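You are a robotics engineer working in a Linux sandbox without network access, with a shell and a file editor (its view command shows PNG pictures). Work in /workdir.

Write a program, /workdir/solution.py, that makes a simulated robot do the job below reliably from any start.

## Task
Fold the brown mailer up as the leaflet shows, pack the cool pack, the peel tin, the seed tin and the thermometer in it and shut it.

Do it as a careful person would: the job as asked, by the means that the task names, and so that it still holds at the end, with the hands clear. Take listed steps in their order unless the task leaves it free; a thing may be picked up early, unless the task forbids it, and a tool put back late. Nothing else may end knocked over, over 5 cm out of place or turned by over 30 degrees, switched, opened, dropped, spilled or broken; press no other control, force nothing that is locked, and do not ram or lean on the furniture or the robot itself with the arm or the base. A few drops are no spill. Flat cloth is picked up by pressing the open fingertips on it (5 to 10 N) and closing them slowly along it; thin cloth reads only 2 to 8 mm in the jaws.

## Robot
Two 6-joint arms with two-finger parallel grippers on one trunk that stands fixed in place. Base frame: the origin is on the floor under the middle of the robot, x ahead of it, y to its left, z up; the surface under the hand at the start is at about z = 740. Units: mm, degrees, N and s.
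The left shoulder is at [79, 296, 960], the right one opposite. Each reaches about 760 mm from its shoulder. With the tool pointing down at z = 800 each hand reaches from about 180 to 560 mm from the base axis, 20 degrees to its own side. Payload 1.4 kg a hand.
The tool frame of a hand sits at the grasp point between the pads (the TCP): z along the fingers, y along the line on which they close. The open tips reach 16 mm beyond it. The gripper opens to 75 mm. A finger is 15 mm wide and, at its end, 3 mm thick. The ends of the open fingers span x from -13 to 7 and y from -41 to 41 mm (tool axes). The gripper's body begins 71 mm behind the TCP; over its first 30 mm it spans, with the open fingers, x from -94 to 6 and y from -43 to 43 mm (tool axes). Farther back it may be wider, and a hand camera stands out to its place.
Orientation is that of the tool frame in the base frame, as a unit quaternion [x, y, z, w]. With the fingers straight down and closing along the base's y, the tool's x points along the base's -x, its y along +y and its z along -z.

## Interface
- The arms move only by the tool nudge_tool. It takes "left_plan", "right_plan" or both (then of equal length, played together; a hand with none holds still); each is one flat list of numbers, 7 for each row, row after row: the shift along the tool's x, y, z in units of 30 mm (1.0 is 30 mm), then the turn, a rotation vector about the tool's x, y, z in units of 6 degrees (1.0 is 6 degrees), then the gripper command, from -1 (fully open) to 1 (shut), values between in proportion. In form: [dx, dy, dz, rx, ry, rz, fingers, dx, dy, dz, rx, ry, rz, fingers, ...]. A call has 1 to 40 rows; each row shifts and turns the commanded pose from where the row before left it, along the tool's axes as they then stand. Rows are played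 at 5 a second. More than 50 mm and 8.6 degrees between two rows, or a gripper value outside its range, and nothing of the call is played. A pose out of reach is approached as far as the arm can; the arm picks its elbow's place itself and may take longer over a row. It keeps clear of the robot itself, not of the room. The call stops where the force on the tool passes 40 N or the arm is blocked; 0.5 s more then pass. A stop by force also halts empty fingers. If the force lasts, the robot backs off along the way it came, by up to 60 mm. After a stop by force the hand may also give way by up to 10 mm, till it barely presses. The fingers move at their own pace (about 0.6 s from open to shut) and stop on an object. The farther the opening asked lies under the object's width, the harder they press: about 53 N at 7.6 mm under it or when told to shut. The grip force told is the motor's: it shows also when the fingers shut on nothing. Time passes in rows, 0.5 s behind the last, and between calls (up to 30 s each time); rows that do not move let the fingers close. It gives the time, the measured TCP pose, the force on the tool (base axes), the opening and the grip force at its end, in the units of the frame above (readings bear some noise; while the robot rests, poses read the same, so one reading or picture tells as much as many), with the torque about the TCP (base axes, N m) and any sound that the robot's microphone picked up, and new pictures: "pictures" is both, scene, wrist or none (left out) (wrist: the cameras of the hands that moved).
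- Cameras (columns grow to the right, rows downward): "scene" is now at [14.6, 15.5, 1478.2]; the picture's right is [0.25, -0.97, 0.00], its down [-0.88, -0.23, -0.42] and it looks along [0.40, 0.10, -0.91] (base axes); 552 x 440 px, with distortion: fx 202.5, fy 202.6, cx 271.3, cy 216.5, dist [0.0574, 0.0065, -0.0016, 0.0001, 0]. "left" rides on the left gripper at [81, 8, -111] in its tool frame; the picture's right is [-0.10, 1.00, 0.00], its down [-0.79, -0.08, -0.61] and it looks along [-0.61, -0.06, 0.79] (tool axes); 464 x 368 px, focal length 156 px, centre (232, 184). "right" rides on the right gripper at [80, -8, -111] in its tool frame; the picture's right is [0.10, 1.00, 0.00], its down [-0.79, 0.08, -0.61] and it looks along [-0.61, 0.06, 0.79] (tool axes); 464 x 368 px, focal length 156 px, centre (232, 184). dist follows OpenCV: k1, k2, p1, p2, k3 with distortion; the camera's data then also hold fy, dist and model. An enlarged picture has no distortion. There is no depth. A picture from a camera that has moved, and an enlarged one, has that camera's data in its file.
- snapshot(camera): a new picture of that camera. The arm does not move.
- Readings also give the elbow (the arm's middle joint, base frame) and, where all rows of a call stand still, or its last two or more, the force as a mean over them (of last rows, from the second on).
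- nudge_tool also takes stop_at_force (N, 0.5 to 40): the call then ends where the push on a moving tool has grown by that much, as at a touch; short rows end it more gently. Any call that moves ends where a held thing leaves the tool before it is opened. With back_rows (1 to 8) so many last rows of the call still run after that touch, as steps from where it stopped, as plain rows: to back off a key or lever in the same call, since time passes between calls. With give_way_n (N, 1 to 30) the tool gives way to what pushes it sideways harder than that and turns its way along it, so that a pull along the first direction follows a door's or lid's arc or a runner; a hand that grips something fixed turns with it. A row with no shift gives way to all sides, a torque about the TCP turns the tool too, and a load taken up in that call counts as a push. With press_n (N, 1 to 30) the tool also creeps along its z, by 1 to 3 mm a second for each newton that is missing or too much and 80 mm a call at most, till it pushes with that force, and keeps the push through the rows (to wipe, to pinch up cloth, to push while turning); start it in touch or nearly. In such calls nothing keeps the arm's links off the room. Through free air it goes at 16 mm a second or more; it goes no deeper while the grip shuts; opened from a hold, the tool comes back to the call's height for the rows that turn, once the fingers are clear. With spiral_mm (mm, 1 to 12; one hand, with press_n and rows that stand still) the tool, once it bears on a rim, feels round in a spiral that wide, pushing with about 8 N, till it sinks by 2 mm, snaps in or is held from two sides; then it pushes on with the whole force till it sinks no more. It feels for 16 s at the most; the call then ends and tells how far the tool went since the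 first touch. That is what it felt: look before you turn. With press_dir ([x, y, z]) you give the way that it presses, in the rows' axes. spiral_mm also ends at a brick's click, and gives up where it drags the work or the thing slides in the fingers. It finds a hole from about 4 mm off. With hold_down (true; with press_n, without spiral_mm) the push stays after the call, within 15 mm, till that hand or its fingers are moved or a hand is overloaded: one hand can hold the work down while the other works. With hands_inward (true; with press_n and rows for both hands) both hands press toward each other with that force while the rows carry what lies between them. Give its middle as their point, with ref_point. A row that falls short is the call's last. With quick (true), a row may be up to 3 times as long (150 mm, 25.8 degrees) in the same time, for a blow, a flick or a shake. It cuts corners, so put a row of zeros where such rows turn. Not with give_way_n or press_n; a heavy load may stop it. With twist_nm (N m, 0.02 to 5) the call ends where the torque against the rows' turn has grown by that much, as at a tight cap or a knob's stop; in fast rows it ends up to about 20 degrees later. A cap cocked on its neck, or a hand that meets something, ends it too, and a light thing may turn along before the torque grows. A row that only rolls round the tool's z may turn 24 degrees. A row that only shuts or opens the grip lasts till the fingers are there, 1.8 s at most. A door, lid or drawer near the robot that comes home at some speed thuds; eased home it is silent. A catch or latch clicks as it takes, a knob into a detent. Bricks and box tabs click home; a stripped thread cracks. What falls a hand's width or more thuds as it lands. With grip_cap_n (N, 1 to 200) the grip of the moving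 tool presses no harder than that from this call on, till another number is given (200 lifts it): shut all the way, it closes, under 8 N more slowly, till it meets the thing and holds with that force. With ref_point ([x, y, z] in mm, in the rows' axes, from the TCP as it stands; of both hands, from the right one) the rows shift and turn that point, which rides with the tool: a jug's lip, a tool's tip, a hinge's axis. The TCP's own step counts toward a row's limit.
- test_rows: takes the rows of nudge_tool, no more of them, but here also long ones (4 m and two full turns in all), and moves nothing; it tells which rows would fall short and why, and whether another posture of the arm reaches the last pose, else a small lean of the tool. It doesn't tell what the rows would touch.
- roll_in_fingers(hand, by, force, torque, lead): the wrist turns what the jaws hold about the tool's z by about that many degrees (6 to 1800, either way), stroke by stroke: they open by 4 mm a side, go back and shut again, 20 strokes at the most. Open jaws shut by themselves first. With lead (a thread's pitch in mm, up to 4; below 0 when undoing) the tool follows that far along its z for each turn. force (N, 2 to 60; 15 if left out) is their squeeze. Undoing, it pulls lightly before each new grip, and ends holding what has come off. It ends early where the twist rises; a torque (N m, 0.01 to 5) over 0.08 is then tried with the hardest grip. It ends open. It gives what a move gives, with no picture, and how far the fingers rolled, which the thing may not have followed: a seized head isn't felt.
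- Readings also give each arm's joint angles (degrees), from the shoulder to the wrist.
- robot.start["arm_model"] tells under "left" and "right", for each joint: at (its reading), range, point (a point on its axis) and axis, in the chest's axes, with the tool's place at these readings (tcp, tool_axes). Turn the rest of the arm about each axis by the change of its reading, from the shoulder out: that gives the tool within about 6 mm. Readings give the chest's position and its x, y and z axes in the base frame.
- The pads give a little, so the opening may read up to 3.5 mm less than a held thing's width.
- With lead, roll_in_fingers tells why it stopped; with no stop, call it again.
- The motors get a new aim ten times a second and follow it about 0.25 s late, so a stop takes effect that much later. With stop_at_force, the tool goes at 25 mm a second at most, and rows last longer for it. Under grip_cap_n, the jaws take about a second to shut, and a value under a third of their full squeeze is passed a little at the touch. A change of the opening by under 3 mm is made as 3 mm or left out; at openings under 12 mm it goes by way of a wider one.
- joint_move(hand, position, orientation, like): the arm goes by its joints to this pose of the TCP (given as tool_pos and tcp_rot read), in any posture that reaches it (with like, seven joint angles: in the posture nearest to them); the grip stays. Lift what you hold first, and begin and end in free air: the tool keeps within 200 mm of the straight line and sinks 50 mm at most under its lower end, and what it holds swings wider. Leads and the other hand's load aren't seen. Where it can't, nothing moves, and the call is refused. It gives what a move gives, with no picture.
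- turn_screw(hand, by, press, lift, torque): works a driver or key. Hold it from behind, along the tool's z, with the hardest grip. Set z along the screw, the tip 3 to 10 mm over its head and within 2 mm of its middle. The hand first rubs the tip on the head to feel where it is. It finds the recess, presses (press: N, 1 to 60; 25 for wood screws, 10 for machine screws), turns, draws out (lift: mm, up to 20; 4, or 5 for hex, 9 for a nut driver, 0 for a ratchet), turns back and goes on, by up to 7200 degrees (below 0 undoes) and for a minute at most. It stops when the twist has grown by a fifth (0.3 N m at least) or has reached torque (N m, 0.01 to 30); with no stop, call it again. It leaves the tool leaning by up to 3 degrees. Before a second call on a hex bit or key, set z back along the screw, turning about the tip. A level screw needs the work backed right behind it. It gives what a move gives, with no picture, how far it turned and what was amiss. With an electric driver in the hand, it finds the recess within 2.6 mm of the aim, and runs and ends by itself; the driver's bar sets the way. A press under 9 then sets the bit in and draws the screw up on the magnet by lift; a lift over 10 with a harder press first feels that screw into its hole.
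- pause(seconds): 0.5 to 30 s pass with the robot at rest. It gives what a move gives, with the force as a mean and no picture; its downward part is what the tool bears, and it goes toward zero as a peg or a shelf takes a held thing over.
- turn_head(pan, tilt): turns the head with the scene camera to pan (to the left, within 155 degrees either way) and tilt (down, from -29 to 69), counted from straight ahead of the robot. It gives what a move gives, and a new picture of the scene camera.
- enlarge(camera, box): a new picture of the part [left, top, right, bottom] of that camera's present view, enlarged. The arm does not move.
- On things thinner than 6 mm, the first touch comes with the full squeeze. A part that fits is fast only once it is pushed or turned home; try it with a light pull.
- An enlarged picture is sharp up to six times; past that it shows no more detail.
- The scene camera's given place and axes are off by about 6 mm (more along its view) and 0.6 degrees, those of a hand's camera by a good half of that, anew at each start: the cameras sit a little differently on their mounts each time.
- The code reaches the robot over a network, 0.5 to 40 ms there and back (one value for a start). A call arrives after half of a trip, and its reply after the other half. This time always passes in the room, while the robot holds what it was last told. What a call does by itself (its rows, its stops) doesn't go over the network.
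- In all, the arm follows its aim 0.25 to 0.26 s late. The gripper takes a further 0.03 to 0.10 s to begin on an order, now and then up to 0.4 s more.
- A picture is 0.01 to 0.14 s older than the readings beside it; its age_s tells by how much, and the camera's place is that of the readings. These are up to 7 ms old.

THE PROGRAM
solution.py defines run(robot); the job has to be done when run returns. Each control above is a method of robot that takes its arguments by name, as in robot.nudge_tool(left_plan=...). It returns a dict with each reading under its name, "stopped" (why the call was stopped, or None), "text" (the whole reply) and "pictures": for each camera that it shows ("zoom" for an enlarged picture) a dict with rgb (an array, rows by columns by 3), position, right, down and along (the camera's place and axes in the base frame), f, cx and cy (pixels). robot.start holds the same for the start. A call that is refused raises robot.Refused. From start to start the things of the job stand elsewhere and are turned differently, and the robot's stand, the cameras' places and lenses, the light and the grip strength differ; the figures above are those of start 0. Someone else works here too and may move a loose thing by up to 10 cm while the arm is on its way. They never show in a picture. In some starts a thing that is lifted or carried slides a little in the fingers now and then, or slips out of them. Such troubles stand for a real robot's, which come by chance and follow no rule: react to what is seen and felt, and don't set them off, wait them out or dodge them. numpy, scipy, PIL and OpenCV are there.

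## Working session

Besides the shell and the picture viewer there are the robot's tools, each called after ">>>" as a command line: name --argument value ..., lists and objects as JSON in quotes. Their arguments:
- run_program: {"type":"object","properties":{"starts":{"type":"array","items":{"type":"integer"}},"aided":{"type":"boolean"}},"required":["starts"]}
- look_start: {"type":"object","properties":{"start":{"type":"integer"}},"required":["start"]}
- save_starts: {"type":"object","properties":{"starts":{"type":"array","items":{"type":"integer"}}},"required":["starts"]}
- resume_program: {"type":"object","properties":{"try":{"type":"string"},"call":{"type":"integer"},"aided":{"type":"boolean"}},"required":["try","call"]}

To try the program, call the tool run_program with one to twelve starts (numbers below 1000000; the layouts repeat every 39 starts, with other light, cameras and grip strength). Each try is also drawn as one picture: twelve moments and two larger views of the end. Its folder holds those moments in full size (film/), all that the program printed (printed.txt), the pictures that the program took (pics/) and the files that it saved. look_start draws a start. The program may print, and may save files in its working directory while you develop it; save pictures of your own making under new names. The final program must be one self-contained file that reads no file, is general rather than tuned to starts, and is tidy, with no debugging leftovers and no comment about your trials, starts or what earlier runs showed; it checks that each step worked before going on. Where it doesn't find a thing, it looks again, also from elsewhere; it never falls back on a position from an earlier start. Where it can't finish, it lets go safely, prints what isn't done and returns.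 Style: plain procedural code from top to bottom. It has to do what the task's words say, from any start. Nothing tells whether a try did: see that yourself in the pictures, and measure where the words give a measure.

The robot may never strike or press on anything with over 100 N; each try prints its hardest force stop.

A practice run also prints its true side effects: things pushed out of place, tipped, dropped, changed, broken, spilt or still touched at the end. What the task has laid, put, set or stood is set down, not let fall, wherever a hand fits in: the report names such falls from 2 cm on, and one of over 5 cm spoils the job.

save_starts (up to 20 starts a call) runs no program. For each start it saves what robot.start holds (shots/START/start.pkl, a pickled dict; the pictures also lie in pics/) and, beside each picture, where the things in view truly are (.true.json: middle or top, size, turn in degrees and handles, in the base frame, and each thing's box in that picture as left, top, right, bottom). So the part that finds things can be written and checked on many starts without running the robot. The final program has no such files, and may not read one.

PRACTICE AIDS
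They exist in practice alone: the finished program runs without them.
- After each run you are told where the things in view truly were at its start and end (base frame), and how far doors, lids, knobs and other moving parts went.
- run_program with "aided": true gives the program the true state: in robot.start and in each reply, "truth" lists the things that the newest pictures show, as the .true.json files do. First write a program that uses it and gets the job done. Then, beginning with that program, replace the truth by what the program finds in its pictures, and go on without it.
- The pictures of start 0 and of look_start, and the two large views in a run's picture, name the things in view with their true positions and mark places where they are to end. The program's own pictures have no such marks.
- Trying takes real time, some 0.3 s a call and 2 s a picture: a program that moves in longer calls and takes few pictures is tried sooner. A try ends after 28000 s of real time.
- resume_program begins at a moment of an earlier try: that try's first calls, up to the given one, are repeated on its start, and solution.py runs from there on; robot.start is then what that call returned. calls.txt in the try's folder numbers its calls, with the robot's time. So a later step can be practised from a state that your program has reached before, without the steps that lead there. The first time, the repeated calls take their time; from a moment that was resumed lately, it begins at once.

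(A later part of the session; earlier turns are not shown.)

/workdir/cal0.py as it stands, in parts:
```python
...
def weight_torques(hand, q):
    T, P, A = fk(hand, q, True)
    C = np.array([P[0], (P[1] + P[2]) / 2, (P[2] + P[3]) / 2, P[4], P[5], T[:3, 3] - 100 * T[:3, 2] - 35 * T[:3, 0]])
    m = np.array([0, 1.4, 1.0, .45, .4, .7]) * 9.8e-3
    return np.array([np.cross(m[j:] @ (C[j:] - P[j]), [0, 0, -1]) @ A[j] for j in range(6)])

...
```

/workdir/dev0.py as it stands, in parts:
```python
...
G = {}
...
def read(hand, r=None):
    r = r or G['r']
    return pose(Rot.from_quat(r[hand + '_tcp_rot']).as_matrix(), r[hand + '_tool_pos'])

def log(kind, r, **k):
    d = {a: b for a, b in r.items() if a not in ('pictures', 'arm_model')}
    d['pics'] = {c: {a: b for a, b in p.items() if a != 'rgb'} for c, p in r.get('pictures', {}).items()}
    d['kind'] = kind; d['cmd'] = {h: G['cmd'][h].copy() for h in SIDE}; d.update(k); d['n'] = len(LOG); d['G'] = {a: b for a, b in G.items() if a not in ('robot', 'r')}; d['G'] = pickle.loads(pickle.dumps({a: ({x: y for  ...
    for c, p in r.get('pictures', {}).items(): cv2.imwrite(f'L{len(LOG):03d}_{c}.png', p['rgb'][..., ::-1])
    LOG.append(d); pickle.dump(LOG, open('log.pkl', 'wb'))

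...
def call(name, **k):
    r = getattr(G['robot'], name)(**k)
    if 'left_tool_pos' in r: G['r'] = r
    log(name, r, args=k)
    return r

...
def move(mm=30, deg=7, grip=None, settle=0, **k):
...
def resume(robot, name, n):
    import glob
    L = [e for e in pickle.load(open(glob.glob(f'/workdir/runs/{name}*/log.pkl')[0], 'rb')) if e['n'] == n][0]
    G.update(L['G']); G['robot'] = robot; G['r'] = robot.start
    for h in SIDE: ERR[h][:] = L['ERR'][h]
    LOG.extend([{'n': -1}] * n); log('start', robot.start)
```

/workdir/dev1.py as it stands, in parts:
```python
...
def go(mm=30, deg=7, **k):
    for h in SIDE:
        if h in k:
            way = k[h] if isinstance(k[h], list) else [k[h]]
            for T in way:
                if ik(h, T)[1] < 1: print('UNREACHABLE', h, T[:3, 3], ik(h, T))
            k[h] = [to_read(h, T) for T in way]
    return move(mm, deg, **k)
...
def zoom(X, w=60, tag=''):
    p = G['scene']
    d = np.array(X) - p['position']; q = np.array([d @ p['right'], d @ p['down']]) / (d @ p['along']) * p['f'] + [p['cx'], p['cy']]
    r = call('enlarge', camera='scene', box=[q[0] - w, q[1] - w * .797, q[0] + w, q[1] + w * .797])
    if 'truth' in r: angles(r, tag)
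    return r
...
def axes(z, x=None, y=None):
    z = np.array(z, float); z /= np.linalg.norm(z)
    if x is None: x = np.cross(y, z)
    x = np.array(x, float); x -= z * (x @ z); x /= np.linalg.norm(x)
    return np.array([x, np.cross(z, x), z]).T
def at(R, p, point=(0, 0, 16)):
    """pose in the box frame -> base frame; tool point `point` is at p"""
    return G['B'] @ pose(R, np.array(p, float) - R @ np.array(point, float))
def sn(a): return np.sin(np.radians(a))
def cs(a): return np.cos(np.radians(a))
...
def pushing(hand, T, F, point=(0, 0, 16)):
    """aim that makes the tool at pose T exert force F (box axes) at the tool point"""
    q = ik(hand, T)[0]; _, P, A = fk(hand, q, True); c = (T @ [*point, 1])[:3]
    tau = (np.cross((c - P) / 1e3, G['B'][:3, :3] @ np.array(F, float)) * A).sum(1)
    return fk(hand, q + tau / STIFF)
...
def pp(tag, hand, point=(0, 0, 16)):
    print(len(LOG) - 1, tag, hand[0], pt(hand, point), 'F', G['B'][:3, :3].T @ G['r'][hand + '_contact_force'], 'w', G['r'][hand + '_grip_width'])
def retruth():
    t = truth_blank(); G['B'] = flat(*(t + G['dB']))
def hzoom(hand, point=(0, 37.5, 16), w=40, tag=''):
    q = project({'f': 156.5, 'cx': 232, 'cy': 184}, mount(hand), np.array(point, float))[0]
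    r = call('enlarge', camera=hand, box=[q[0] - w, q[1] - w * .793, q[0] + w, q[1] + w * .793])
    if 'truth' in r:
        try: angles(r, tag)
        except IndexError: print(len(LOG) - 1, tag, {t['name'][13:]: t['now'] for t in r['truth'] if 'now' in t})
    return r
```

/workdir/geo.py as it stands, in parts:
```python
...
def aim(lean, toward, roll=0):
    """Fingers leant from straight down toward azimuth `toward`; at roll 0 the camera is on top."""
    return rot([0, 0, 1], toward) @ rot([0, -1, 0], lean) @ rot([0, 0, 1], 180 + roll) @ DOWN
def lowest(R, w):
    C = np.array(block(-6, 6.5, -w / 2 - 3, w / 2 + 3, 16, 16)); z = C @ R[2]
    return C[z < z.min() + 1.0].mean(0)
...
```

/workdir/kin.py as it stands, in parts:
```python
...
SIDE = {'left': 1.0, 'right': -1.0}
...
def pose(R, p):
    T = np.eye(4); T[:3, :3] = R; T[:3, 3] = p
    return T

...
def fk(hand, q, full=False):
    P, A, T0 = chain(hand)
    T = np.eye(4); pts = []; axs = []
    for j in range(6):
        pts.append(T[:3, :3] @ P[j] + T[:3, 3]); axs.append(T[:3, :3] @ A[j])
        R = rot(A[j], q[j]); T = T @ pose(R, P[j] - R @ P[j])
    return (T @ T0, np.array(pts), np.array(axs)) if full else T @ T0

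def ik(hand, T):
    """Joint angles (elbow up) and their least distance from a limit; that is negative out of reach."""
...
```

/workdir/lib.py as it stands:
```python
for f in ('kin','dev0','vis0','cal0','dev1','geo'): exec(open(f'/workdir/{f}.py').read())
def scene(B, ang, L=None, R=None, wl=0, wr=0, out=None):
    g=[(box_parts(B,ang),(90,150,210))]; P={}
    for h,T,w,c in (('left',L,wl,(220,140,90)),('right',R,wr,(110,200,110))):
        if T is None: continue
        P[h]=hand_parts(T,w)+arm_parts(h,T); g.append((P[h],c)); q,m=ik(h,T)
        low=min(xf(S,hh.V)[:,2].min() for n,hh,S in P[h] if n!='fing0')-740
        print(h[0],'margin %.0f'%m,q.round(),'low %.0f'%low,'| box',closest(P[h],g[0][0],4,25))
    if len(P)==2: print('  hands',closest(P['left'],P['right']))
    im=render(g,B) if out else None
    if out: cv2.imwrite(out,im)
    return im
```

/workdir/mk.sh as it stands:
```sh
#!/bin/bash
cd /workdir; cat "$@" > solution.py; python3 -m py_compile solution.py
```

View /workdir/tmp/m.png

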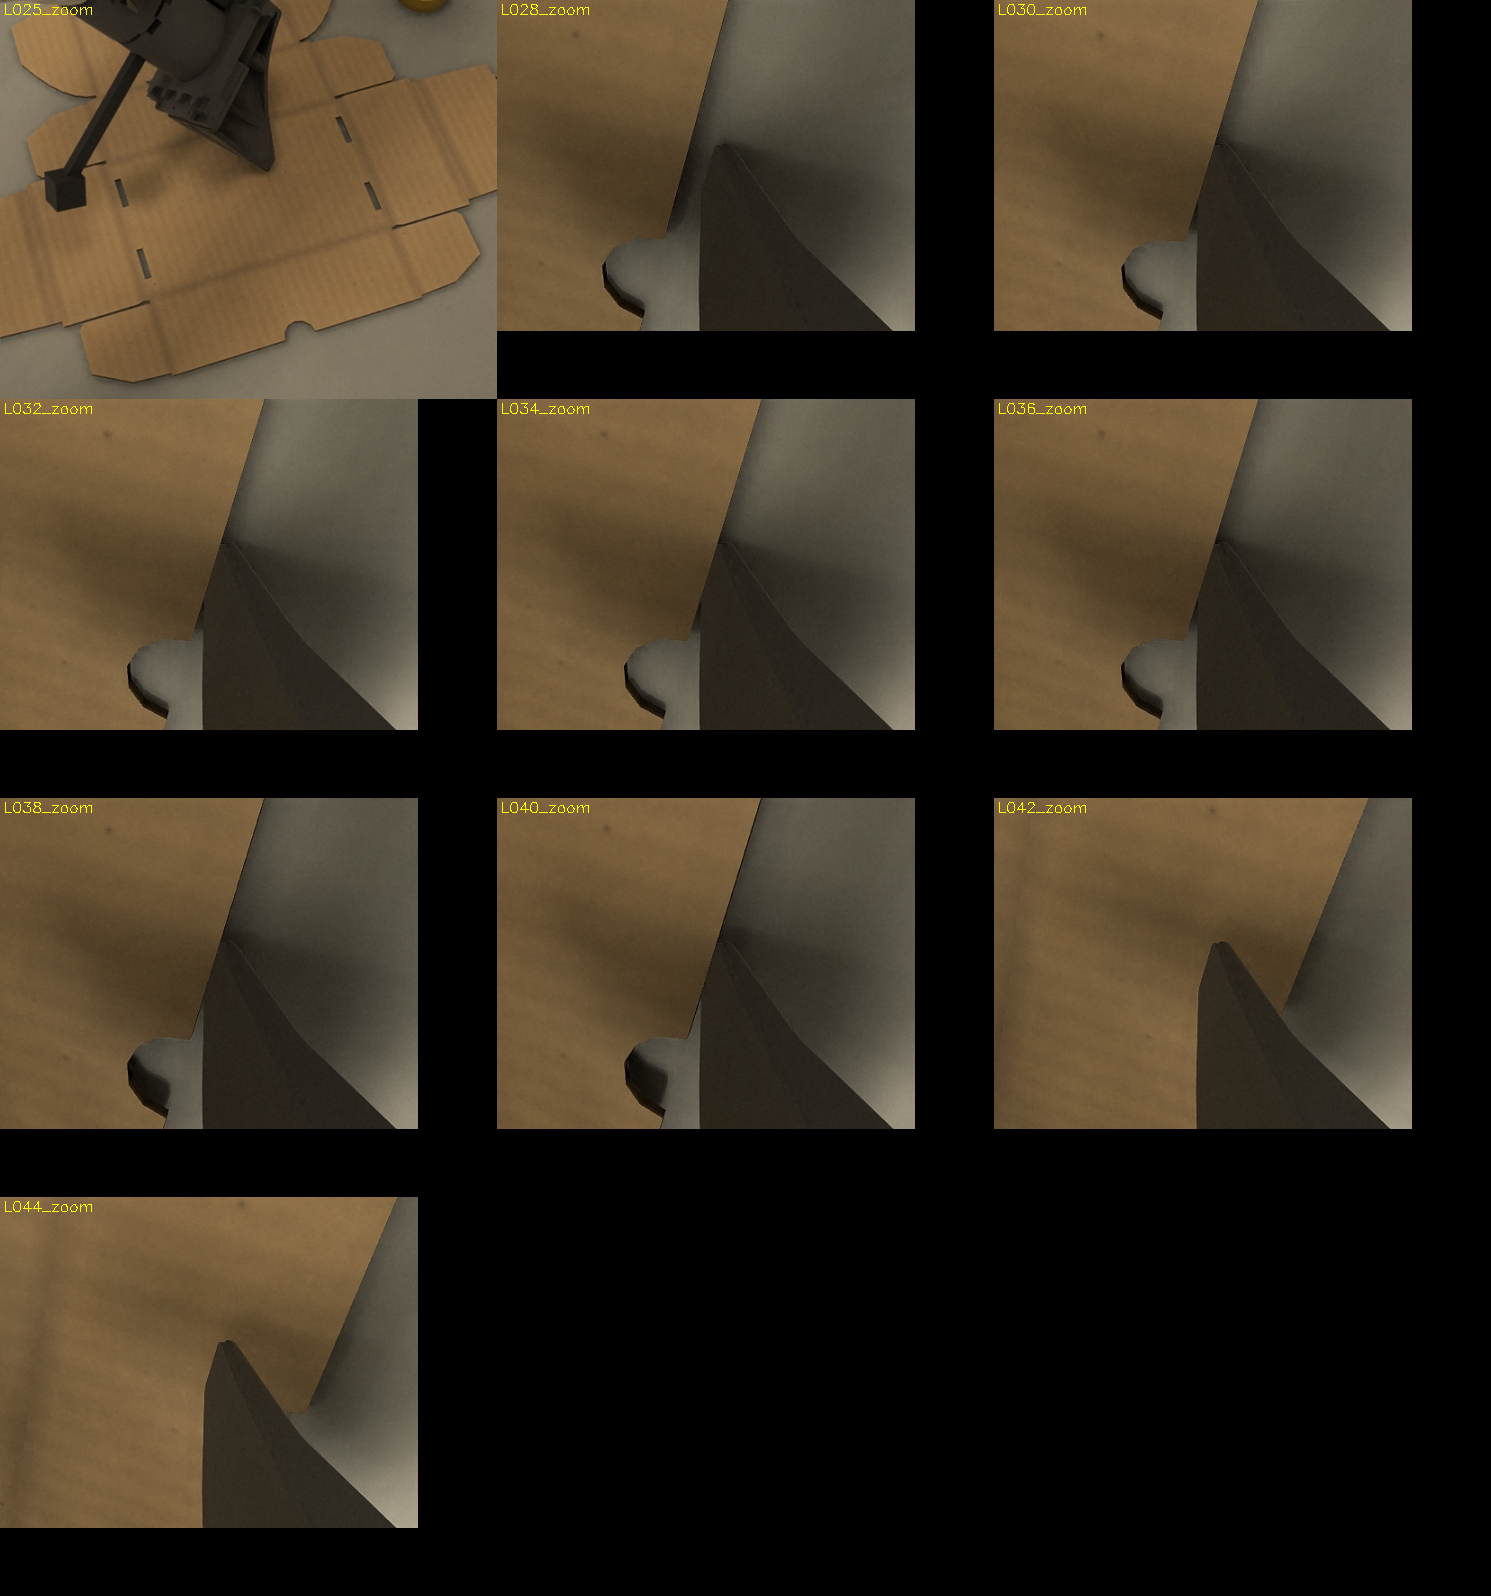

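```bash
cd /workdir && cat > e6.py <<'E'
def run(robot):
    resume(robot,'018',28);B=G['B']
    RL=aim(45,-25,-120);lp=lowest(RL,0)
    lean,S=20,20
    RR=axes([0,sn(lean),-cs(lean)],x=[1,0,0]);pad=(0,37.5,16);zc=3*sn(lean)
    P=lambda v,z,F:pushing('right',at(RR,[30,v,z],pad),F,pad)
    go(right=P(-114.5,zc,[0,8,-5]),mm=4);pp('edge','right',pad)
    go(right=P(-114.5,zc,[0,S,-5]),left=pushing('left',at(RL,[25,15,2.8],lp),[0,-6,-24],lp),mm=4);pp('edge','right',pad);pp('hold','left',lp);hzoom('right')
    for z in range(4,21,3):
        go(right=P(-114.5,zc+z,[0,S,-3]),mm=4);pp(f'z{z}','right',pad);hzoom('right')
E
./mk.sh kin.py dev0.py vis0.py cal0.py dev1.py geo.py e6.py
```

```text
(no output)
```

>>> resume_program --try "018_start24" --call 28 --aided true

```text
start 24: the program ran to its end; ended at 69 s after 15 calls; force stops 0; side effects: post box is still touched; picture: runs/019_start24/film.png
truly, at the start (base frame, mm): brown mailer middle [415.0, -8.0, 741.0], turned -72.0 degrees; cool pack middle [483.0, 480.0, 749.0], turned -146.0 degrees; brown mailer inside top [419.0, -6.0, 743.0], turned -72.0 degrees; peel tin middle [507.0, 230.0, 749.0], turned -20.0 degrees; seed tin middle [605.0, -152.0, 749.0], turned -138.0 degrees; thermometer middle [508.0, -346.0, 748.0], turned -20.0 degrees; brown mailer right front ear middle [372.0, -143.0, 741.0], turned to -0.0 degrees (shut 90.0, open 0.0); brown mailer left inner wall middle [357.0, 170.0, 741.0], turned to 0.0 degrees (shut 90.0, open 0.0); brown mailer right inner wall middle [474.0, -185.0, 741.0], turned to 0.0 degrees (shut 90.0, open 0.0); brown mailer right wall top middle [464.0, -155.0, 741.0], turned to 0.0 degrees (shut 90.0, open 0.0); brown mailer left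 wall top middle [367.0, 139.0, 741.0], turned to 0.0 degrees (shut 90.0, open 0.0); brown mailer right outer wall middle [454.0, -124.0, 741.0], turned to -0.0 degrees (shut 90.0, open 0.0)
truly, at the end (base frame, mm): brown mailer middle [416.0, -10.0, 741.0], turned -72.0 degrees; cool pack middle [483.0, 480.0, 749.0], turned -146.0 degrees; brown mailer inside top [420.0, -8.0, 743.0], turned -72.0 degrees; peel tin middle [507.0, 230.0, 749.0], turned -20.0 degrees; seed tin middle [605.0, -152.0, 749.0], turned -138.0 degrees; thermometer middle [508.0, -346.0, 748.0], turned -20.0 degrees; brown mailer back wall middle [498.0, 17.0, 742.0], turned to 0.0 degrees (shut 90.0, open 0.0); brown mailer front wall middle [336.0, -36.0, 741.0], turned to 0.0 degrees (shut 90.0, open 0.0); brown mailer right outer wall middle [455.0, -126.0, 742.0], turned to 0.1 degrees (shut 90.0, open 0.0); brown mailer right back ear middle [533.0, -92.0, 742.0], turned to 0.0 degrees (shut 90.0, open 0.0); brown mailer right front ear middle [373.0, -145.0, 742.0], turned to 0.0 degrees (shut 90.0, open 0.0); brown mailer right wall top middle [465.0, -157.0, 742.0], turned to -0.0 degrees (shut 90.0, open 0.0); brown mailer left outer wall middle [378.0, 107.0, 742.0], turned to 0.0 degrees (shut 90.0, open 0.0); brown mailer left back ear middle [460.0, 126.0, 742.0], turned to 0.0 degrees (shut 90.0, open 0.0); brown mailer left front ear middle [300.0, 73.0, 742.0], turned to 0.0 degrees (shut 90.0, open 0.0); brown mailer lid middle [577.0, 44.0, 742.0], turned to -0.0 degrees (shut 90.0, open 0.0)
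truly, parts that move: brown mailer right front ear turns from 90 (shut) to 0 (open) degrees: -0 at the start, -0 to -0 on the way, 0 at the end; brown mailer left inner wall turns from 90 (shut) to 0 (open) degrees: 0 at the start, 0 to 0 on the way, -0 at the end; brown mailer right inner wall turns from 90 (shut) to 0 (open) degrees: 0 at the start, 0 to 0 on the way, -0 at the end; brown mailer right wall top turns from 90 (shut) to 0 (open) degrees: 0 at the start, 0 to 0 on the way, -0 at the end; brown mailer left wall top turns from 90 (shut) to 0 (open) degrees: 0 at the start, 0 to 0 on the way, -0 at the end; brown mailer right outer wall turns from 90 (shut) to 0 (open) degrees: -0 at the start, -0 to 0.1 on the way, 0.1 at the end; brown mailer left outer wall turns from 90 (shut) to 0 (open) degrees: 0 at the start, 0 to 0 on the way, 0 at the end; brown mailer left back ear turns from 90 (shut) to 0 (open) degrees: 0 at the start, 0 to 0 on the way, 0 at the end
29 edge r [  28.8 -114.4    3.2] F [ 1.4 -8.4  4.9] w 74.9
30 edge r [  29.1 -111.5    4.2] F [  1.5 -13.8   2.2] w 74.9
30 hold l [21.8  5.6 -3.7] F [-4.5  6.3 20.6] w 0.0
 31  box [416.0, -10.0, 741.0] -72.0 0 {}
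32 z4 r [  28.8 -111.2    6.4] F [-2.1 -7.3 -5.3] w 74.9
 33  box [416.0, -10.0, 741.0] -72.0 0 {'fw': 1.5}
34 z7 r [  28.9 -110.9    8.6] F [-2.9 -6.9 -5.4] w 74.9
 35  box [416.0, -10.0, 741.0] -72.0 0 {'fw': 3.8}
36 z10 r [  28.9 -111.    12.1] F [-1.9 -8.3 -4.9] w 74.9
 37  box [416.0, -10.0, 741.0] -72.0 0 {'fw': 7.0}
38 z13 r [  29.  -110.1   13.7] F [ -0.1 -10.8  -6.3] w 74.9
 39  box [416.0, -10.0, 741.0] -72.0 0 {'fw': 8.7}
40 z16 r [  28.8 -109.9   16.7] F [ 1.5 -9.9 -7.2] w 74.9
 41  box [416.0, -10.0, 741.0] -72.0 0 {'fw': 11.8}
42 z19 r [ 17.5 -69.9  34.7] F [-1.6  1.  -1.7] w 74.9
 43  box [416.0, -10.0, 741.0] -72.0 0 {}
```

```bash
cd /workdir && cat > e6.py <<'E'
def run(robot):
    resume(robot,'017',25);retruth();B=G['B']
    RL=aim(45,-25,-120);lp=lowest(RL,0)
    go(left=[at(RL,[25,15,30],lp),at(RL,[-100,60,100],lp)])
    A=(0,-39,16)
    def P(t,v,z,F,w=75):
        A=(0,-w/2-1.5,16)
        return pushing('right',at(axes([0,-sn(t),-cs(t)],x=[1,0,0]),[35,v,z],A),F,A)
    go(right=P(-3,-41,25,[0,0,0]),grip=-1);pp('above','right',A)
    go(right=P(-3,-42,2.8,[0,0,-8]),mm=6);pp('down','right',A);pp('B','right',(0,37.5,16));hzoom('right',(0,0,16),70)
    go(right=P(-3,-42,2.8,[0,0,-20]),mm=6);pp('down','right',A);pp('B','right',(0,37.5,16))
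    r=move(right=G['cmd']['right'],grip=1,settle=5,grip_cap_n=12);w=r['right_grip_width'];A=(0,-w/2-1.5,16);pp('shut','right',A);print(r['right_finger_force']);hzoom('right',(0,0,16),70)
    for t in range(0,22,3):
        r=go(right=P(t,-114.5+w+1.5,2.8,[0,0,-20],w),mm=4,deg=2);pp(f't{t}','right',A);hzoom('right',(0,0,16),70)
        if r['right_grip_width']<50: break
E
./mk.sh kin.py dev0.py vis0.py cal0.py dev1.py geo.py e6.py
```

```text
(no output)
```

>>> resume_program --try "017_start24" --call 25 --aided true

```text
start 24: the program ran to its end; ended at 79 s after 21 calls; force stops 0; side effects: post box front is still touched; picture: runs/020_start24/film.png
truly, at the start (base frame, mm): brown mailer middle [415.0, -8.0, 741.0], turned -72.0 degrees; cool pack middle [483.0, 480.0, 749.0], turned -146.0 degrees; brown mailer inside top [419.0, -6.0, 743.0], turned -72.0 degrees; peel tin middle [507.0, 230.0, 749.0], turned -20.0 degrees; seed tin middle [605.0, -152.0, 749.0], turned -138.0 degrees; thermometer middle [508.0, -346.0, 748.0], turned -20.0 degrees; brown mailer right front ear middle [372.0, -143.0, 741.0], turned to -0.0 degrees (shut 90.0, open 0.0); brown mailer left inner wall middle [357.0, 170.0, 741.0], turned to 0.0 degrees (shut 90.0, open 0.0); brown mailer right inner wall middle [474.0, -185.0, 741.0], turned to 0.0 degrees (shut 90.0, open 0.0); brown mailer right wall top middle [464.0, -155.0, 741.0], turned to 0.0 degrees (shut 90.0, open 0.0); brown mailer left wall top middle [367.0, 139.0, 741.0], turned to 0.0 degrees (shut 90.0, open 0.0); brown mailer right outer wall middle [454.0, -124.0, 741.0], turned to -0.0 degrees (shut 90.0, open 0.0)
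truly, at the end (base frame, mm): brown mailer middle [415.0, -10.0, 742.0], turned -72.0 degrees; cool pack middle [483.0, 480.0, 749.0], turned -146.0 degrees; brown mailer inside top [418.0, -8.0, 743.0], turned -72.0 degrees; peel tin middle [507.0, 230.0, 749.0], turned -20.0 degrees; seed tin middle [605.0, -152.0, 749.0], turned -138.0 degrees; thermometer middle [508.0, -346.0, 748.0], turned -20.0 degrees; brown mailer front wall middle [334.0, -36.0, 744.0], turned to 4.1 degrees (shut 90.0, open 0.0); brown mailer right front ear middle [371.0, -145.0, 743.0], turned to 0.0 degrees (shut 90.0, open 0.0); brown mailer left back ear middle [459.0, 126.0, 742.0], turned to 0.0 degrees (shut 90.0, open 0.0); brown mailer right outer wall middle [453.0, -126.0, 742.0], turned to 0.1 degrees (shut 90.0, open 0.0); brown mailer left outer wall middle [376.0, 107.0, 742.0], turned to 0.1 degrees (shut 90.0, open 0.0); brown mailer left wall top middle [366.0, 137.0, 742.0], turned to -0.0 degrees (shut 90.0, open 0.0); brown mailer right wall top middle [463.0, -157.0, 742.0], turned to -0.0 degrees (shut 90.0, open 0.0); brown mailer left lid wing middle [544.0, 142.0, 742.0], turned to 0.1 degrees (shut 90.0, open 0.0); brown mailer left front ear middle [299.0, 73.0, 743.0], turned to 0.0 degrees (shut 90.0, open 0.0); brown mailer left inner wall middle [356.0, 168.0, 742.0], turned to -0.0 degrees (shut 90.0, open 0.0)
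truly, parts that move: brown mailer right front ear turns from 90 (shut) to 0 (open) degrees: -0 at the start, -0 to -0 on the way, 0 at the end; brown mailer left inner wall turns from 90 (shut) to 0 (open) degrees: 0 at the start, 0 to 0 on the way, -0 at the end; brown mailer right inner wall turns from 90 (shut) to 0 (open) degrees: 0 at the start, 0 to 0 on the way, -0 at the end; brown mailer right wall top turns from 90 (shut) to 0 (open) degrees: 0 at the start, 0 to 0 on the way, -0 at the end; brown mailer left wall top turns from 90 (shut) to 0 (open) degrees: 0 at the start, 0 to 0 on the way, -0 at the end; brown mailer right outer wall turns from 90 (shut) to 0 (open) degrees: -0 at the start, -0 to 0.3 on the way, 0.1 at the end; brown mailer left outer wall turns from 90 (shut) to 0 (open) degrees: 0 at the start, 0 to 0.1 on the way, 0.1 at the end; brown mailer left back ear turns from 90 (shut) to 0 (open) degrees: 0 at the start, 0 to 0 on the way, 0 at the end
27 above r [ 36.3 -43.6  26.1] F [ 1.1 -4.5  1.3] w 74.9
28 down r [ 38.2 -49.4   3.3] F [-0.7 -1.8 11.5] w 74.9
28 B r [  37.4 -125.8    0.9] F [-0.7 -1.8 11.5] w 74.9
 29  box [416.0, -9.0, 741.0] -72.0 0 {}
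30 down r [ 38.7 -50.6   1.4] F [-1.3 -4.6 24.1] w 74.6
30 B r [  37.9 -127.1   -0.7] F [-1.3 -4.6 24.1] w 74.6
31 shut r [ 38.9 -53.8   1.1] F [-4.  -0.6 22.4] w 64.2
8.2
 32  box [415.0, -10.0, 741.0] -72.0 0 {}
33 t0 r [ 38.8 -53.1   1.4] F [-1.7 -4.8 19.4] w 64.2
 34  box [415.0, -10.0, 741.0] -72.0 0 {'fw': 2.6}
35 t3 r [ 38.5 -52.8   1.4] F [-1.3 -3.9 18.5] w 64.2
 36  box [415.0, -10.0, 741.0] -72.0 0 {'fw': 6.3}
37 t6 r [ 38.6 -53.5   1. ] F [-2.  -2.1 17.9] w 61.9
 38  box [415.0, -10.0, 741.0] -72.0 0 {'fw': 10.0}
39 t9 r [ 38.7 -53.1   0.8] F [-0.2 -3.3 17.4] w 61.6
 40  box [415.0, -10.0, 741.0] -72.0 0 {'fw': 13.0}
41 t12 r [ 38.4 -52.8   0.8] F [-1.3 -3.8 16.5] w 61.6
 42  box [415.0, -10.0, 741.0] -72.0 0 {'fw': 16.0}
43 t15 r [ 38.6 -52.4   0.6] F [-1.3 -4.6 16.1] w 61.4
 44  box [415.0, -10.0, 741.0] -72.0 0 {'fw': 19.2}
45 t18 r [ 37.4 -50.2  -1. ] F [ 2.  -3.1 12. ] w 46.8
 46  box [415.0, -10.0, 742.0] -72.0 0 {'fw': 4.1}
```

```bash
cd /workdir && python3 - <<'E'
import cv2,glob,numpy as np
fs=sorted(glob.glob('runs/020*/L0[34]*_zoom.png'))
ims=[cv2.resize(cv2.convertScaleAbs(cv2.imread(f)[120:260,250:400],alpha=1.8),None,fx=2.4,fy=2.4,interpolation=cv2.INTER_CUBIC) for f in fs]
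cv2.imwrite('tmp/m.png',np.vstack([np.hstack(ims[:4]),np.hstack(ims[4:8])]))
E
```

```text
(no output)
```

View /workdir/tmp/m.png

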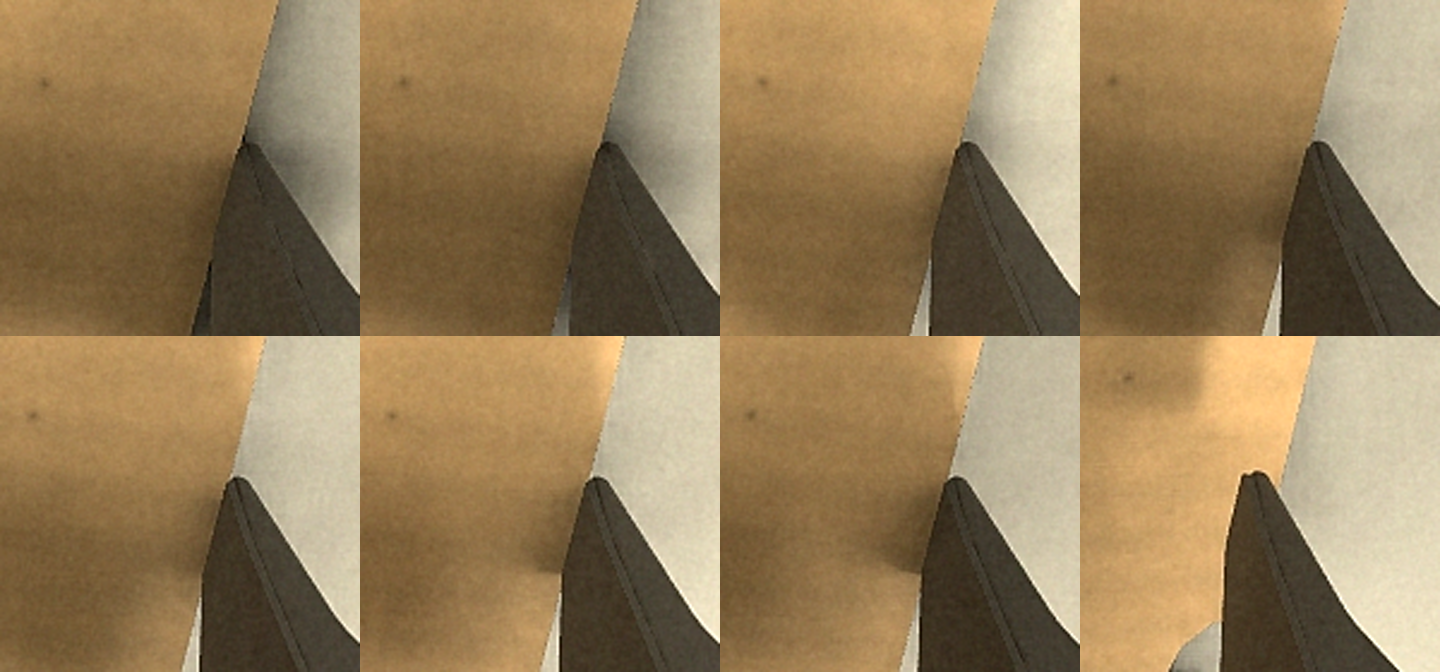

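```bash
cd /workdir && cat > e6.py <<'E'
def run(robot):
    resume(robot,'020',26);B=G['B']
    def P(t,v,z,F,w=75):
        A=(0,-w/2-1.5,16)
        return pushing('right',at(axes([0,-sn(t),-cs(t)],x=[1,0,0]),[35,v,z],A),F,A)
    for cap,top in ((22,26),(22,26)):
        A=(0,-39,16)
        go(right=P(-3,-38,25,[0,0,0]),grip=-1);pp('above','right',A)
        go(right=P(-3,-38,2.8,[0,0,-20]),mm=6);pp('down','right',A)
        r=move(right=G['cmd']['right'],grip=1,settle=5,grip_cap_n=cap);w=r['right_grip_width'];A=(0,-w/2-1.5,16);pp('shut','right',A);print(r['right_finger_force'])
        v=-114.5+w+1.5+4
        for t in (8,16,21,top):
            r=go(right=P(t,v,2.8,[0,0,-24],w),mm=4,deg=2);pp(f't{t}','right',A);hzoom('right',(0,0,16),70)
            if r['right_grip_width']<50: break
        go(right=P(t,v,2.8,[0,0,-5],w),grip=-1,settle=3);go(right=P(t,v,40,[0,0,0],w));hzoom('right',(0,0,16),70,'free');retruth()
E
./mk.sh kin.py dev0.py vis0.py cal0.py dev1.py geo.py e6.py
```

```text
(no output)
```

>>> resume_program --try "020_start24" --call 26 --aided true

```text
start 24: the program ran to its end; ended at 98 s after 28 calls; force stops 0; side effects: none; picture: runs/021_start24/film.png
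truly, at the start (base frame, mm): brown mailer middle [415.0, -8.0, 741.0], turned -72.0 degrees; cool pack middle [483.0, 480.0, 749.0], turned -146.0 degrees; brown mailer inside top [419.0, -6.0, 743.0], turned -72.0 degrees; peel tin middle [507.0, 230.0, 749.0], turned -20.0 degrees; seed tin middle [605.0, -152.0, 749.0], turned -138.0 degrees; thermometer middle [508.0, -346.0, 748.0], turned -20.0 degrees; brown mailer right front ear middle [372.0, -143.0, 741.0], turned to -0.0 degrees (shut 90.0, open 0.0); brown mailer left inner wall middle [357.0, 170.0, 741.0], turned to 0.0 degrees (shut 90.0, open 0.0); brown mailer right inner wall middle [474.0, -185.0, 741.0], turned to 0.0 degrees (shut 90.0, open 0.0); brown mailer right wall top middle [464.0, -155.0, 741.0], turned to 0.0 degrees (shut 90.0, open 0.0); brown mailer left wall top middle [367.0, 139.0, 741.0], turned to 0.0 degrees (shut 90.0, open 0.0); brown mailer right outer wall middle [454.0, -124.0, 741.0], turned to -0.0 degrees (shut 90.0, open 0.0)
truly, at the end (base frame, mm): brown mailer middle [427.0, -1.0, 742.0], turned -69.0 degrees; cool pack middle [483.0, 480.0, 749.0], turned -146.0 degrees; brown mailer inside top [430.0, 0.0, 743.0], turned -69.0 degrees; peel tin middle [507.0, 230.0, 749.0], turned -20.0 degrees; seed tin middle [605.0, -152.0, 749.0], turned -138.0 degrees; thermometer middle [508.0, -346.0, 748.0], turned -20.0 degrees; brown mailer front wall middle [347.0, -31.0, 748.0], turned to 12.6 degrees (shut 90.0, open 0.0); brown mailer right front ear middle [389.0, -138.0, 748.0], turned to 0.0 degrees (shut 90.0, open 0.0); brown mailer left back ear middle [465.0, 136.0, 742.0], turned to 0.0 degrees (shut 90.0, open 0.0); brown mailer right outer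 wall middle [470.0, -116.0, 742.0], turned to 0.3 degrees (shut 90.0, open 0.0); brown mailer left outer wall middle [384.0, 113.0, 742.0], turned to 0.0 degrees (shut 90.0, open 0.0); brown mailer left wall top middle [372.0, 144.0, 742.0], turned to -0.1 degrees (shut 90.0, open 0.0); brown mailer right wall top middle [481.0, -146.0, 742.0], turned to -0.0 degrees (shut 90.0, open 0.0); brown mailer back wall middle [507.0, 29.0, 742.0], turned to -0.1 degrees (shut 90.0, open 0.0); brown mailer left inner wall middle [361.0, 174.0, 742.0], turned to -0.0 degrees (shut 90.0, open 0.0); brown mailer left lid wing middle [550.0, 155.0, 742.0], turned to 0.0 degrees (shut 90.0, open 0.0)
truly, parts that move: brown mailer right front ear turns from 90 (shut) to 0 (open) degrees: -0 at the start, -0 to -0 on the way, 0 at the end; brown mailer left inner wall turns from 90 (shut) to 0 (open) degrees: 0 at the start, 0 to 0 on the way, -0 at the end; brown mailer right inner wall turns from 90 (shut) to 0 (open) degrees: 0 at the start, 0 to 0 on the way, -0 at the end; brown mailer right wall top turns from 90 (shut) to 0 (open) degrees: 0 at the start, 0 to 0 on the way, -0 at the end; brown mailer left wall top turns from 90 (shut) to 0 (open) degrees: 0 at the start, -0.1 to 0 on the way, -0.1 at the end; brown mailer right outer wall turns from 90 (shut) to 0 (open) degrees: -0 at the start, -0 to 0.7 on the way, 0.3 at the end; brown mailer left outer wall turns from 90 (shut) to 0 (open) degrees: 0 at the start, 0 to 0.1 on the way, 0 at the end; brown mailer left back ear turns from 90 (shut) to 0 (open) degrees: 0 at the start, 0 to 0 on the way, 0 at the end
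27 above r [ 36.1 -41.3  25.9] F [ 1.2 -3.5  0.8] w 74.9
28 down r [ 38.4 -51.9   1. ] F [-2.9 -6.6 25.1] w 74.6
29 shut r [ 38.7 -53.5   1. ] F [-2.1 -4.1 23.1] w 62.7
19.1
30 t8 r [ 38.7 -56.1   0.1] F [-1.2 -1.8 21.4] w 54.6
 31  box [415.0, -10.0, 741.0] -72.0 0 {'fw': 11.8}
32 t16 r [ 38.9 -55.6  -0.4] F [-1.6 -3.7 16.4] w 53.8
 33  box [415.0, -10.0, 741.0] -72.0 0 {'fw': 20.1}
34 t21 r [ 38.5 -55.4  -0.8] F [-0.3 -4.  16.7] w 53.6
 35  box [415.0, -10.0, 741.0] -72.0 0 {'fw': 24.9}
36 t26 r [ 38.1 -56.2  -0.8] F [-0.1 -0.6 16. ] w 51.0
 37  box [415.0, -10.0, 741.0] -72.0 0 {'fw': 31.2}
 40 free box [422.0, -5.0, 742.0] -70.0 0 {'fw': 7.9}
41 above r [ 36.1 -48.2  22.5] F [-1.5  3.8 -2.2] w 74.9
42 down r [ 39.4 -51.2   0.5] F [-3.1 -4.7 25.7] w 74.6
43 shut r [ 40.7 -58.    0.2] F [-3.9 -2.2 24.3] w 58.8
18.5
44 t8 r [ 40.  -57.6   0.4] F [-1.8 -2.  23. ] w 54.6
 45  box [421.0, -5.0, 742.0] -70.0 0 {'fw': 19.4, 'row': 0.7}
46 t16 r [ 39.7 -57.1  -0. ] F [-1.4 -3.8 17.8] w 54.1
 47  box [421.0, -5.0, 741.0] -70.0 0 {'fw': 27.9, 'row': 0.7}
48 t21 r [ 39.5 -56.3  -0.5] F [-0.7 -3.3 17.1] w 54.1
 49  box [421.0, -5.0, 741.0] -70.0 0 {'fw': 33.0, 'row': 0.7}
50 t26 r [ 39.3 -56.4  -0.5] F [ 1.2 -5.  17.1] w 52.5
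 51  box [421.0, -5.0, 741.0] -70.0 0 {'fw': 38.6, 'row': 0.7}
UNREACHABLE right [367.3 -64.7 807.9] (array([ 39.9,  62.9,  53.6,  88.1,  81.4, -72. ]), np.float64(-0.1486727360762501))
 54 free box [427.0, -1.0, 742.0] -69.0 0 {'fw': 12.6}
```

```bash
cd /workdir && cat > e6.py <<'E'
def run(robot):
    resume(robot,'021',54);retruth();B=G['B']
    RL=aim(45,-25,-120);lp=lowest(RL,0)
    RR=axes([0,sn(40),-cs(40)],x=[1,0,0]);tp=(0,-3,16)
    P=lambda v,z:at(RR,[30,v,z],tp)
    go(right=P(-135,40),grip=1,grip_cap_n=200)
    go(left=at(RL,[10,38,25],lp));go(left=pushing('left',at(RL,[10,38,2.8],lp),[0,0,-18],lp),mm=8);pp('hold','left',lp)
    go(right=[P(-128,7),P(-104,6)],mm=8);pp('under','right',tp);zoom(B[:3,3],50)
    arc=lambda a,r=44:P(-56.5-r*cs(a)-2*sn(a),1.4+r*sn(a)-2*cs(a))
    a0=10
    for top in (70,100,125,150,175):
        go(right=[arc(a) for a in range(a0,top+1,5)],mm=10);pp(f'{top}','right',tp);zoom(B[:3,3],50,'held')
        a0=max(15,top//2-20)
        go(right=[arc(a) for a in range(top,a0,-10)],mm=20);zoom(B[:3,3],50,'free')
    call('pause',seconds=20);zoom(B[:3,3],50,'later')
E
./mk.sh kin.py dev0.py vis0.py cal0.py dev1.py geo.py e6.py
```

```text
(no output)
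```

>>> resume_program --try "021_start24" --call 54 --aided true

```text
start 24: the program ran to its end; ended at 163 s after 27 calls; force stops 1, the hardest at 40 N; side effects: post box is still touched; picture: runs/022_start24/film.png
truly, at the start (base frame, mm): brown mailer middle [415.0, -8.0, 741.0], turned -72.0 degrees; cool pack middle [483.0, 480.0, 749.0], turned -146.0 degrees; brown mailer inside top [419.0, -6.0, 743.0], turned -72.0 degrees; peel tin middle [507.0, 230.0, 749.0], turned -20.0 degrees; seed tin middle [605.0, -152.0, 749.0], turned -138.0 degrees; thermometer middle [508.0, -346.0, 748.0], turned -20.0 degrees; brown mailer right front ear middle [372.0, -143.0, 741.0], turned to -0.0 degrees (shut 90.0, open 0.0); brown mailer left inner wall middle [357.0, 170.0, 741.0], turned to 0.0 degrees (shut 90.0, open 0.0); brown mailer right inner wall middle [474.0, -185.0, 741.0], turned to 0.0 degrees (shut 90.0, open 0.0); brown mailer right wall top middle [464.0, -155.0, 741.0], turned to 0.0 degrees (shut 90.0, open 0.0); brown mailer left wall top middle [367.0, 139.0, 741.0], turned to 0.0 degrees (shut 90.0, open 0.0); brown mailer right outer wall middle [454.0, -124.0, 741.0], turned to -0.0 degrees (shut 90.0, open 0.0)
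truly, at the end (base frame, mm): brown mailer middle [462.0, 12.0, 741.0], turned -66.0 degrees; cool pack middle [483.0, 480.0, 749.0], turned -146.0 degrees; brown mailer inside top [466.0, 14.0, 743.0], turned -66.0 degrees; peel tin middle [507.0, 230.0, 749.0], turned -20.0 degrees; seed tin middle [614.0, -148.0, 749.0], turned -140.0 degrees; thermometer middle [508.0, -346.0, 748.0], turned -20.0 degrees; brown mailer front wall middle [386.0, -22.0, 749.0], turned to 15.5 degrees (shut 90.0, open 0.0); brown mailer back wall middle [540.0, 48.0, 741.0], turned to -0.0 degrees (shut 90.0, open 0.0); brown mailer right front ear middle [434.0, -127.0, 749.0], turned to 0.0 degrees (shut 90.0, open 0.0); brown mailer left outer wall middle [412.0, 124.0, 742.0], turned to 0.1 degrees (shut 90.0, open 0.0); brown mailer right outer wall middle [513.0, -99.0, 742.0], turned to 0.0 degrees (shut 90.0, open 0.0); brown mailer left back ear middle [492.0, 152.0, 742.0], turned to 0.0 degrees (shut 90.0, open 0.0); brown mailer right back ear middle [586.0, -58.0, 742.0], turned to 0.1 degrees (shut 90.0, open 0.0); brown mailer left front ear middle [339.0, 83.0, 749.0], turned to -0.0 degrees (shut 90.0, open 0.0); brown mailer left wall top middle [398.0, 153.0, 742.0], turned to -0.1 degrees (shut 90.0, open 0.0); brown mailer right wall top middle [526.0, -129.0, 742.0], turned to -0.0 degrees (shut 90.0, open 0.0)
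truly, parts that move: brown mailer right front ear turns from 90 (shut) to 0 (open) degrees: -0 at the start, -0 to -0 on the way, 0 at the end; brown mailer left inner wall turns from 90 (shut) to 0 (open) degrees: 0 at the start, 0 to 0 on the way, -0 at the end; brown mailer right inner wall turns from 90 (shut) to 0 (open) degrees: 0 at the start, 0 to 0 on the way, 0 at the end; brown mailer right wall top turns from 90 (shut) to 0 (open) degrees: 0 at the start, 0 to 0 on the way, -0 at the end; brown mailer left wall top turns from 90 (shut) to 0 (open) degrees: 0 at the start, -0.1 to 0 on the way, -0.1 at the end; brown mailer right outer wall turns from 90 (shut) to 0 (open) degrees: -0 at the start, -0 to 0.7 on the way, 0 at the end; brown mailer left back ear turns from 90 (shut) to 0 (open) degrees: 0 at the start, 0 to 0 on the way, 0 at the end; brown mailer left outer wall turns from 90 (shut) to 0 (open) degrees: 0 at the start, 0 to 0.2 on the way, 0.1 at the end
57 hold l [ 1.3 32.7 -2.3] F [-4.9  3.3 15.4] w 0.0
STOPPED stopped in row 8 (right hand): the force on the tool passed its limit at 40 N (the readings are from after the stop); the commanded pose is now the measured one
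   NOTE 58 stops so far: 1, the hardest at 40 N
   NOTE 58 stopped in row 8 (right hand): the force on the tool passed its limit at 40 N (the readings are from after the stop); the commanded pose is now the measured one
58 under r [  31.2 -127.     8.6] F [-0.3  1.1  0.1] w 0.0
 59  box [426.0, -2.0, 741.0] -69.0 0 {'fw': 12.6}
   NOTE 60 stops so far: 1, the hardest at 40 N
60 70 r [ 37.9 -91.8  26.7] F [ 1.1 -6.3 -2.4] w 0.0
 61 held box [438.0, 0.0, 742.0] -68.0 1 {'fw': 30.8, 'bw': 0.9}
   NOTE 62 stops so far: 1, the hardest at 40 N
 63 free box [437.0, 1.0, 741.0] -69.0 0 {'fw': 16.4}
   NOTE 64 stops so far: 1, the hardest at 40 N
64 100 r [ 36.9 -67.1  31.6] F [ 1.8 -7.6  2.3] w 0.0
 65 held box [460.0, 11.0, 743.0] -66.0 2 {'fw': 32.2, 'bw': 1.6}
   NOTE 66 stops so far: 1, the hardest at 40 N
 67 free box [460.0, 11.0, 742.0] -66.0 0 {'fw': 15.5}
   NOTE 68 stops so far: 1, the hardest at 40 N
68 125 r [ 31.  -33.2  38.3] F [ 1.5 -4.3  2.2] w 0.0
 69 held box [460.0, 11.0, 741.0] -66.0 0 {'fw': 15.5}
   NOTE 70 stops so far: 1, the hardest at 40 N
 71 free box [460.0, 11.0, 741.0] -66.0 0 {'fw': 15.5}
   NOTE 72 stops so far: 1, the hardest at 40 N
72 150 r [ 32.1 -24.1  22.9] F [ 0.4 -4.5  2.8] w 0.0
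 73 held box [460.0, 11.0, 741.0] -66.0 0 {'fw': 15.5}
   NOTE 74 stops so far: 1, the hardest at 40 N
 75 free box [460.0, 11.0, 741.0] -66.0 0 {'fw': 15.5}
   NOTE 76 stops so far: 1, the hardest at 40 N
76 175 r [ 32.5 -15.    7.1] F [ 0.6 -8.2 10.2] w 0.0
 77 held box [462.0, 12.0, 742.0] -66.0 0 {'fw': 15.5}
   NOTE 78 stops so far: 1, the hardest at 40 N
 79 free box [462.0, 12.0, 741.0] -66.0 0 {'fw': 15.5}
 81 later box [462.0, 12.0, 741.0] -66.0 0 {'fw': 15.5}
```

```bash
cd /workdir && cat > t2.py <<'E'
exec(open('lib.py').read())
import glob
D=[]
for f in sorted(glob.glob('runs/0*/log.pkl')):
    L=[e for e in pickle.load(open(f,'rb')) if e['n']>=0]
    for a,b in zip(L,L[1:]):
        if b['kind']!='nudge_tool' or b['stopped'] or 'out of reach' in b['text']: continue
        for h in SIDE:
            pl=b['args'].get(h+'_plan')
            if not pl: continue
            T=read(h,b)
            if T[2,3]<778: continue
            C=b['cmd'][h]; rows=np.array(pl).reshape(-1,7); Q=[ik(h,C)[0]]
            for r in rows[::-1]:
                C=C@np.linalg.inv(pose(Rot.from_rotvec(np.radians(r[3:6]*6)).as_matrix(),r[:3]*30)); Q.append(ik(h,C)[0])
            Q=np.array(Q); q=ik(h,T)[0]
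            # last sustained direction
            dirs=np.zeros(6)
            for j in range(6):
                d=Q[0,j]-Q[:,j]; k=np.nonzero(abs(d)>2.0)[0]
                if len(k) and np.all(d[:k[0]]*d[k[0]]>=-.01): dirs[j]=np.sign(d[k[0]])
            last=rows[np.abs(rows[:,:6]).sum(1)>1e-6]
            D.append((f[5:16],h,q-Q[0],dirs,weight_torques(h,q),q,Q[0]-Q[min(1,len(Q)-1)],np.array(b[h+'_contact_force'])))
print(len(D))
np.set_printoptions(precision=2)
for key in sorted({(d[0][4:],d[1]) for d in D}):
  S=[d for d in D if (d[0][4:],d[1])==key]; print(key,len(S))
  for j in range(6):
    e=np.array([d[2][j] for d in S]);s=np.array([d[3][j] for d in S]);t=np.array([d[4][j] for d in S]);k=s!=0
    if k.sum()<6: continue
    A=np.c_[np.ones(k.sum()),t[k],-s[k],-s[k]*abs(t[k])]; x=np.linalg.lstsq(np.r_[A,np.eye(4)*.05],np.r_[e[k],np.zeros(4)],rcond=None)[0]
    print('  j',j+1,k.sum(),'off,grav,db,db*load',x,'res %.2f'%(e[k]-A@x).std(),'tau',t.min().round(1),t.max().round(1))
E
python3 t2.py
```

```text
172
('start24', 'left') 61
  j 1 50 off,grav,db,db*load [0.15 0.   0.07 0.  ] res 0.14 tau 0.0 0.0
  j 2 52 off,grav,db,db*load [-0.49  0.03  0.58 -0.02] res 0.41 tau 5.0 13.4
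  j 3 48 off,grav,db,db*load [ 2.04 -0.37  1.18 -0.15] res 0.83 tau 4.1 5.7
  j 4 57 off,grav,db,db*load [-0.62  0.93  0.74 -0.27] res 0.58 tau -0.0 1.4
  j 5 48 off,grav,db,db*load [-0.07  0.48  0.45  0.9 ] res 0.16 tau -0.2 0.3
  j 6 54 off,grav,db,db*load [ 0.18 -3.58  0.93 -1.72] res 0.31 tau -0.0 0.0
('start24', 'right') 111
  j 1 66 off,grav,db,db*load [0.04 0.   0.01 0.  ] res 0.17 tau 0.0 0.0
  j 2 71 off,grav,db,db*load [-0.32  0.04  0.45 -0.01] res 0.21 tau 5.7 12.6
  j 3 87 off,grav,db,db*load [-0.29  0.06  0.16  0.  ] res 0.34 tau 3.0 5.6
  j 4 92 off,grav,db,db*load [-0.34  1.04  0.92 -0.48] res 0.87 tau -0.5 1.1
  j 5 56 off,grav,db,db*load [-0.1   2.95  0.4  -0.78] res 0.37 tau -0.2 0.3
  j 6 71 off,grav,db,db*load [ 0.25  7.49  0.74 -4.03] res 0.34 tau -0.0 0.0
```

```bash
cd /workdir && cat > e7.py <<'E'
def run(robot):
    resume(robot,'020',26);B=G['B'];np.set_printoptions(precision=2)
    T={'left':pose(aim(35,-60,0),[380,130,830]),'right':pose(aim(35,60,0),[380,-130,830])}
    move(**T);q0={h:ik(h,T[h])[0] for h in SIDE}
    def to(d):
        move(**{h:fk(h,q0[h]+d)@np.linalg.inv(fk(h,q0[h]))@T[h] for h in SIDE})
        print(f'{d:5.2f}',*[ik(h,read(h))[0]-q0[h] for h in SIDE],np.array(G['r']['left_contact_force']))
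    for d in [0,.5,1,1.5,2,3,2.5,2,1.5,1,.5,0,-1,-.5,0,.5,1,4,-4,0,0]: to(d)
    call('pause',seconds=5);print('     ',*[ik(h,read(h))[0]-q0[h] for h in SIDE])
E
./mk.sh kin.py dev0.py vis0.py cal0.py dev1.py geo.py e7.py
```

```text
(no output)
```

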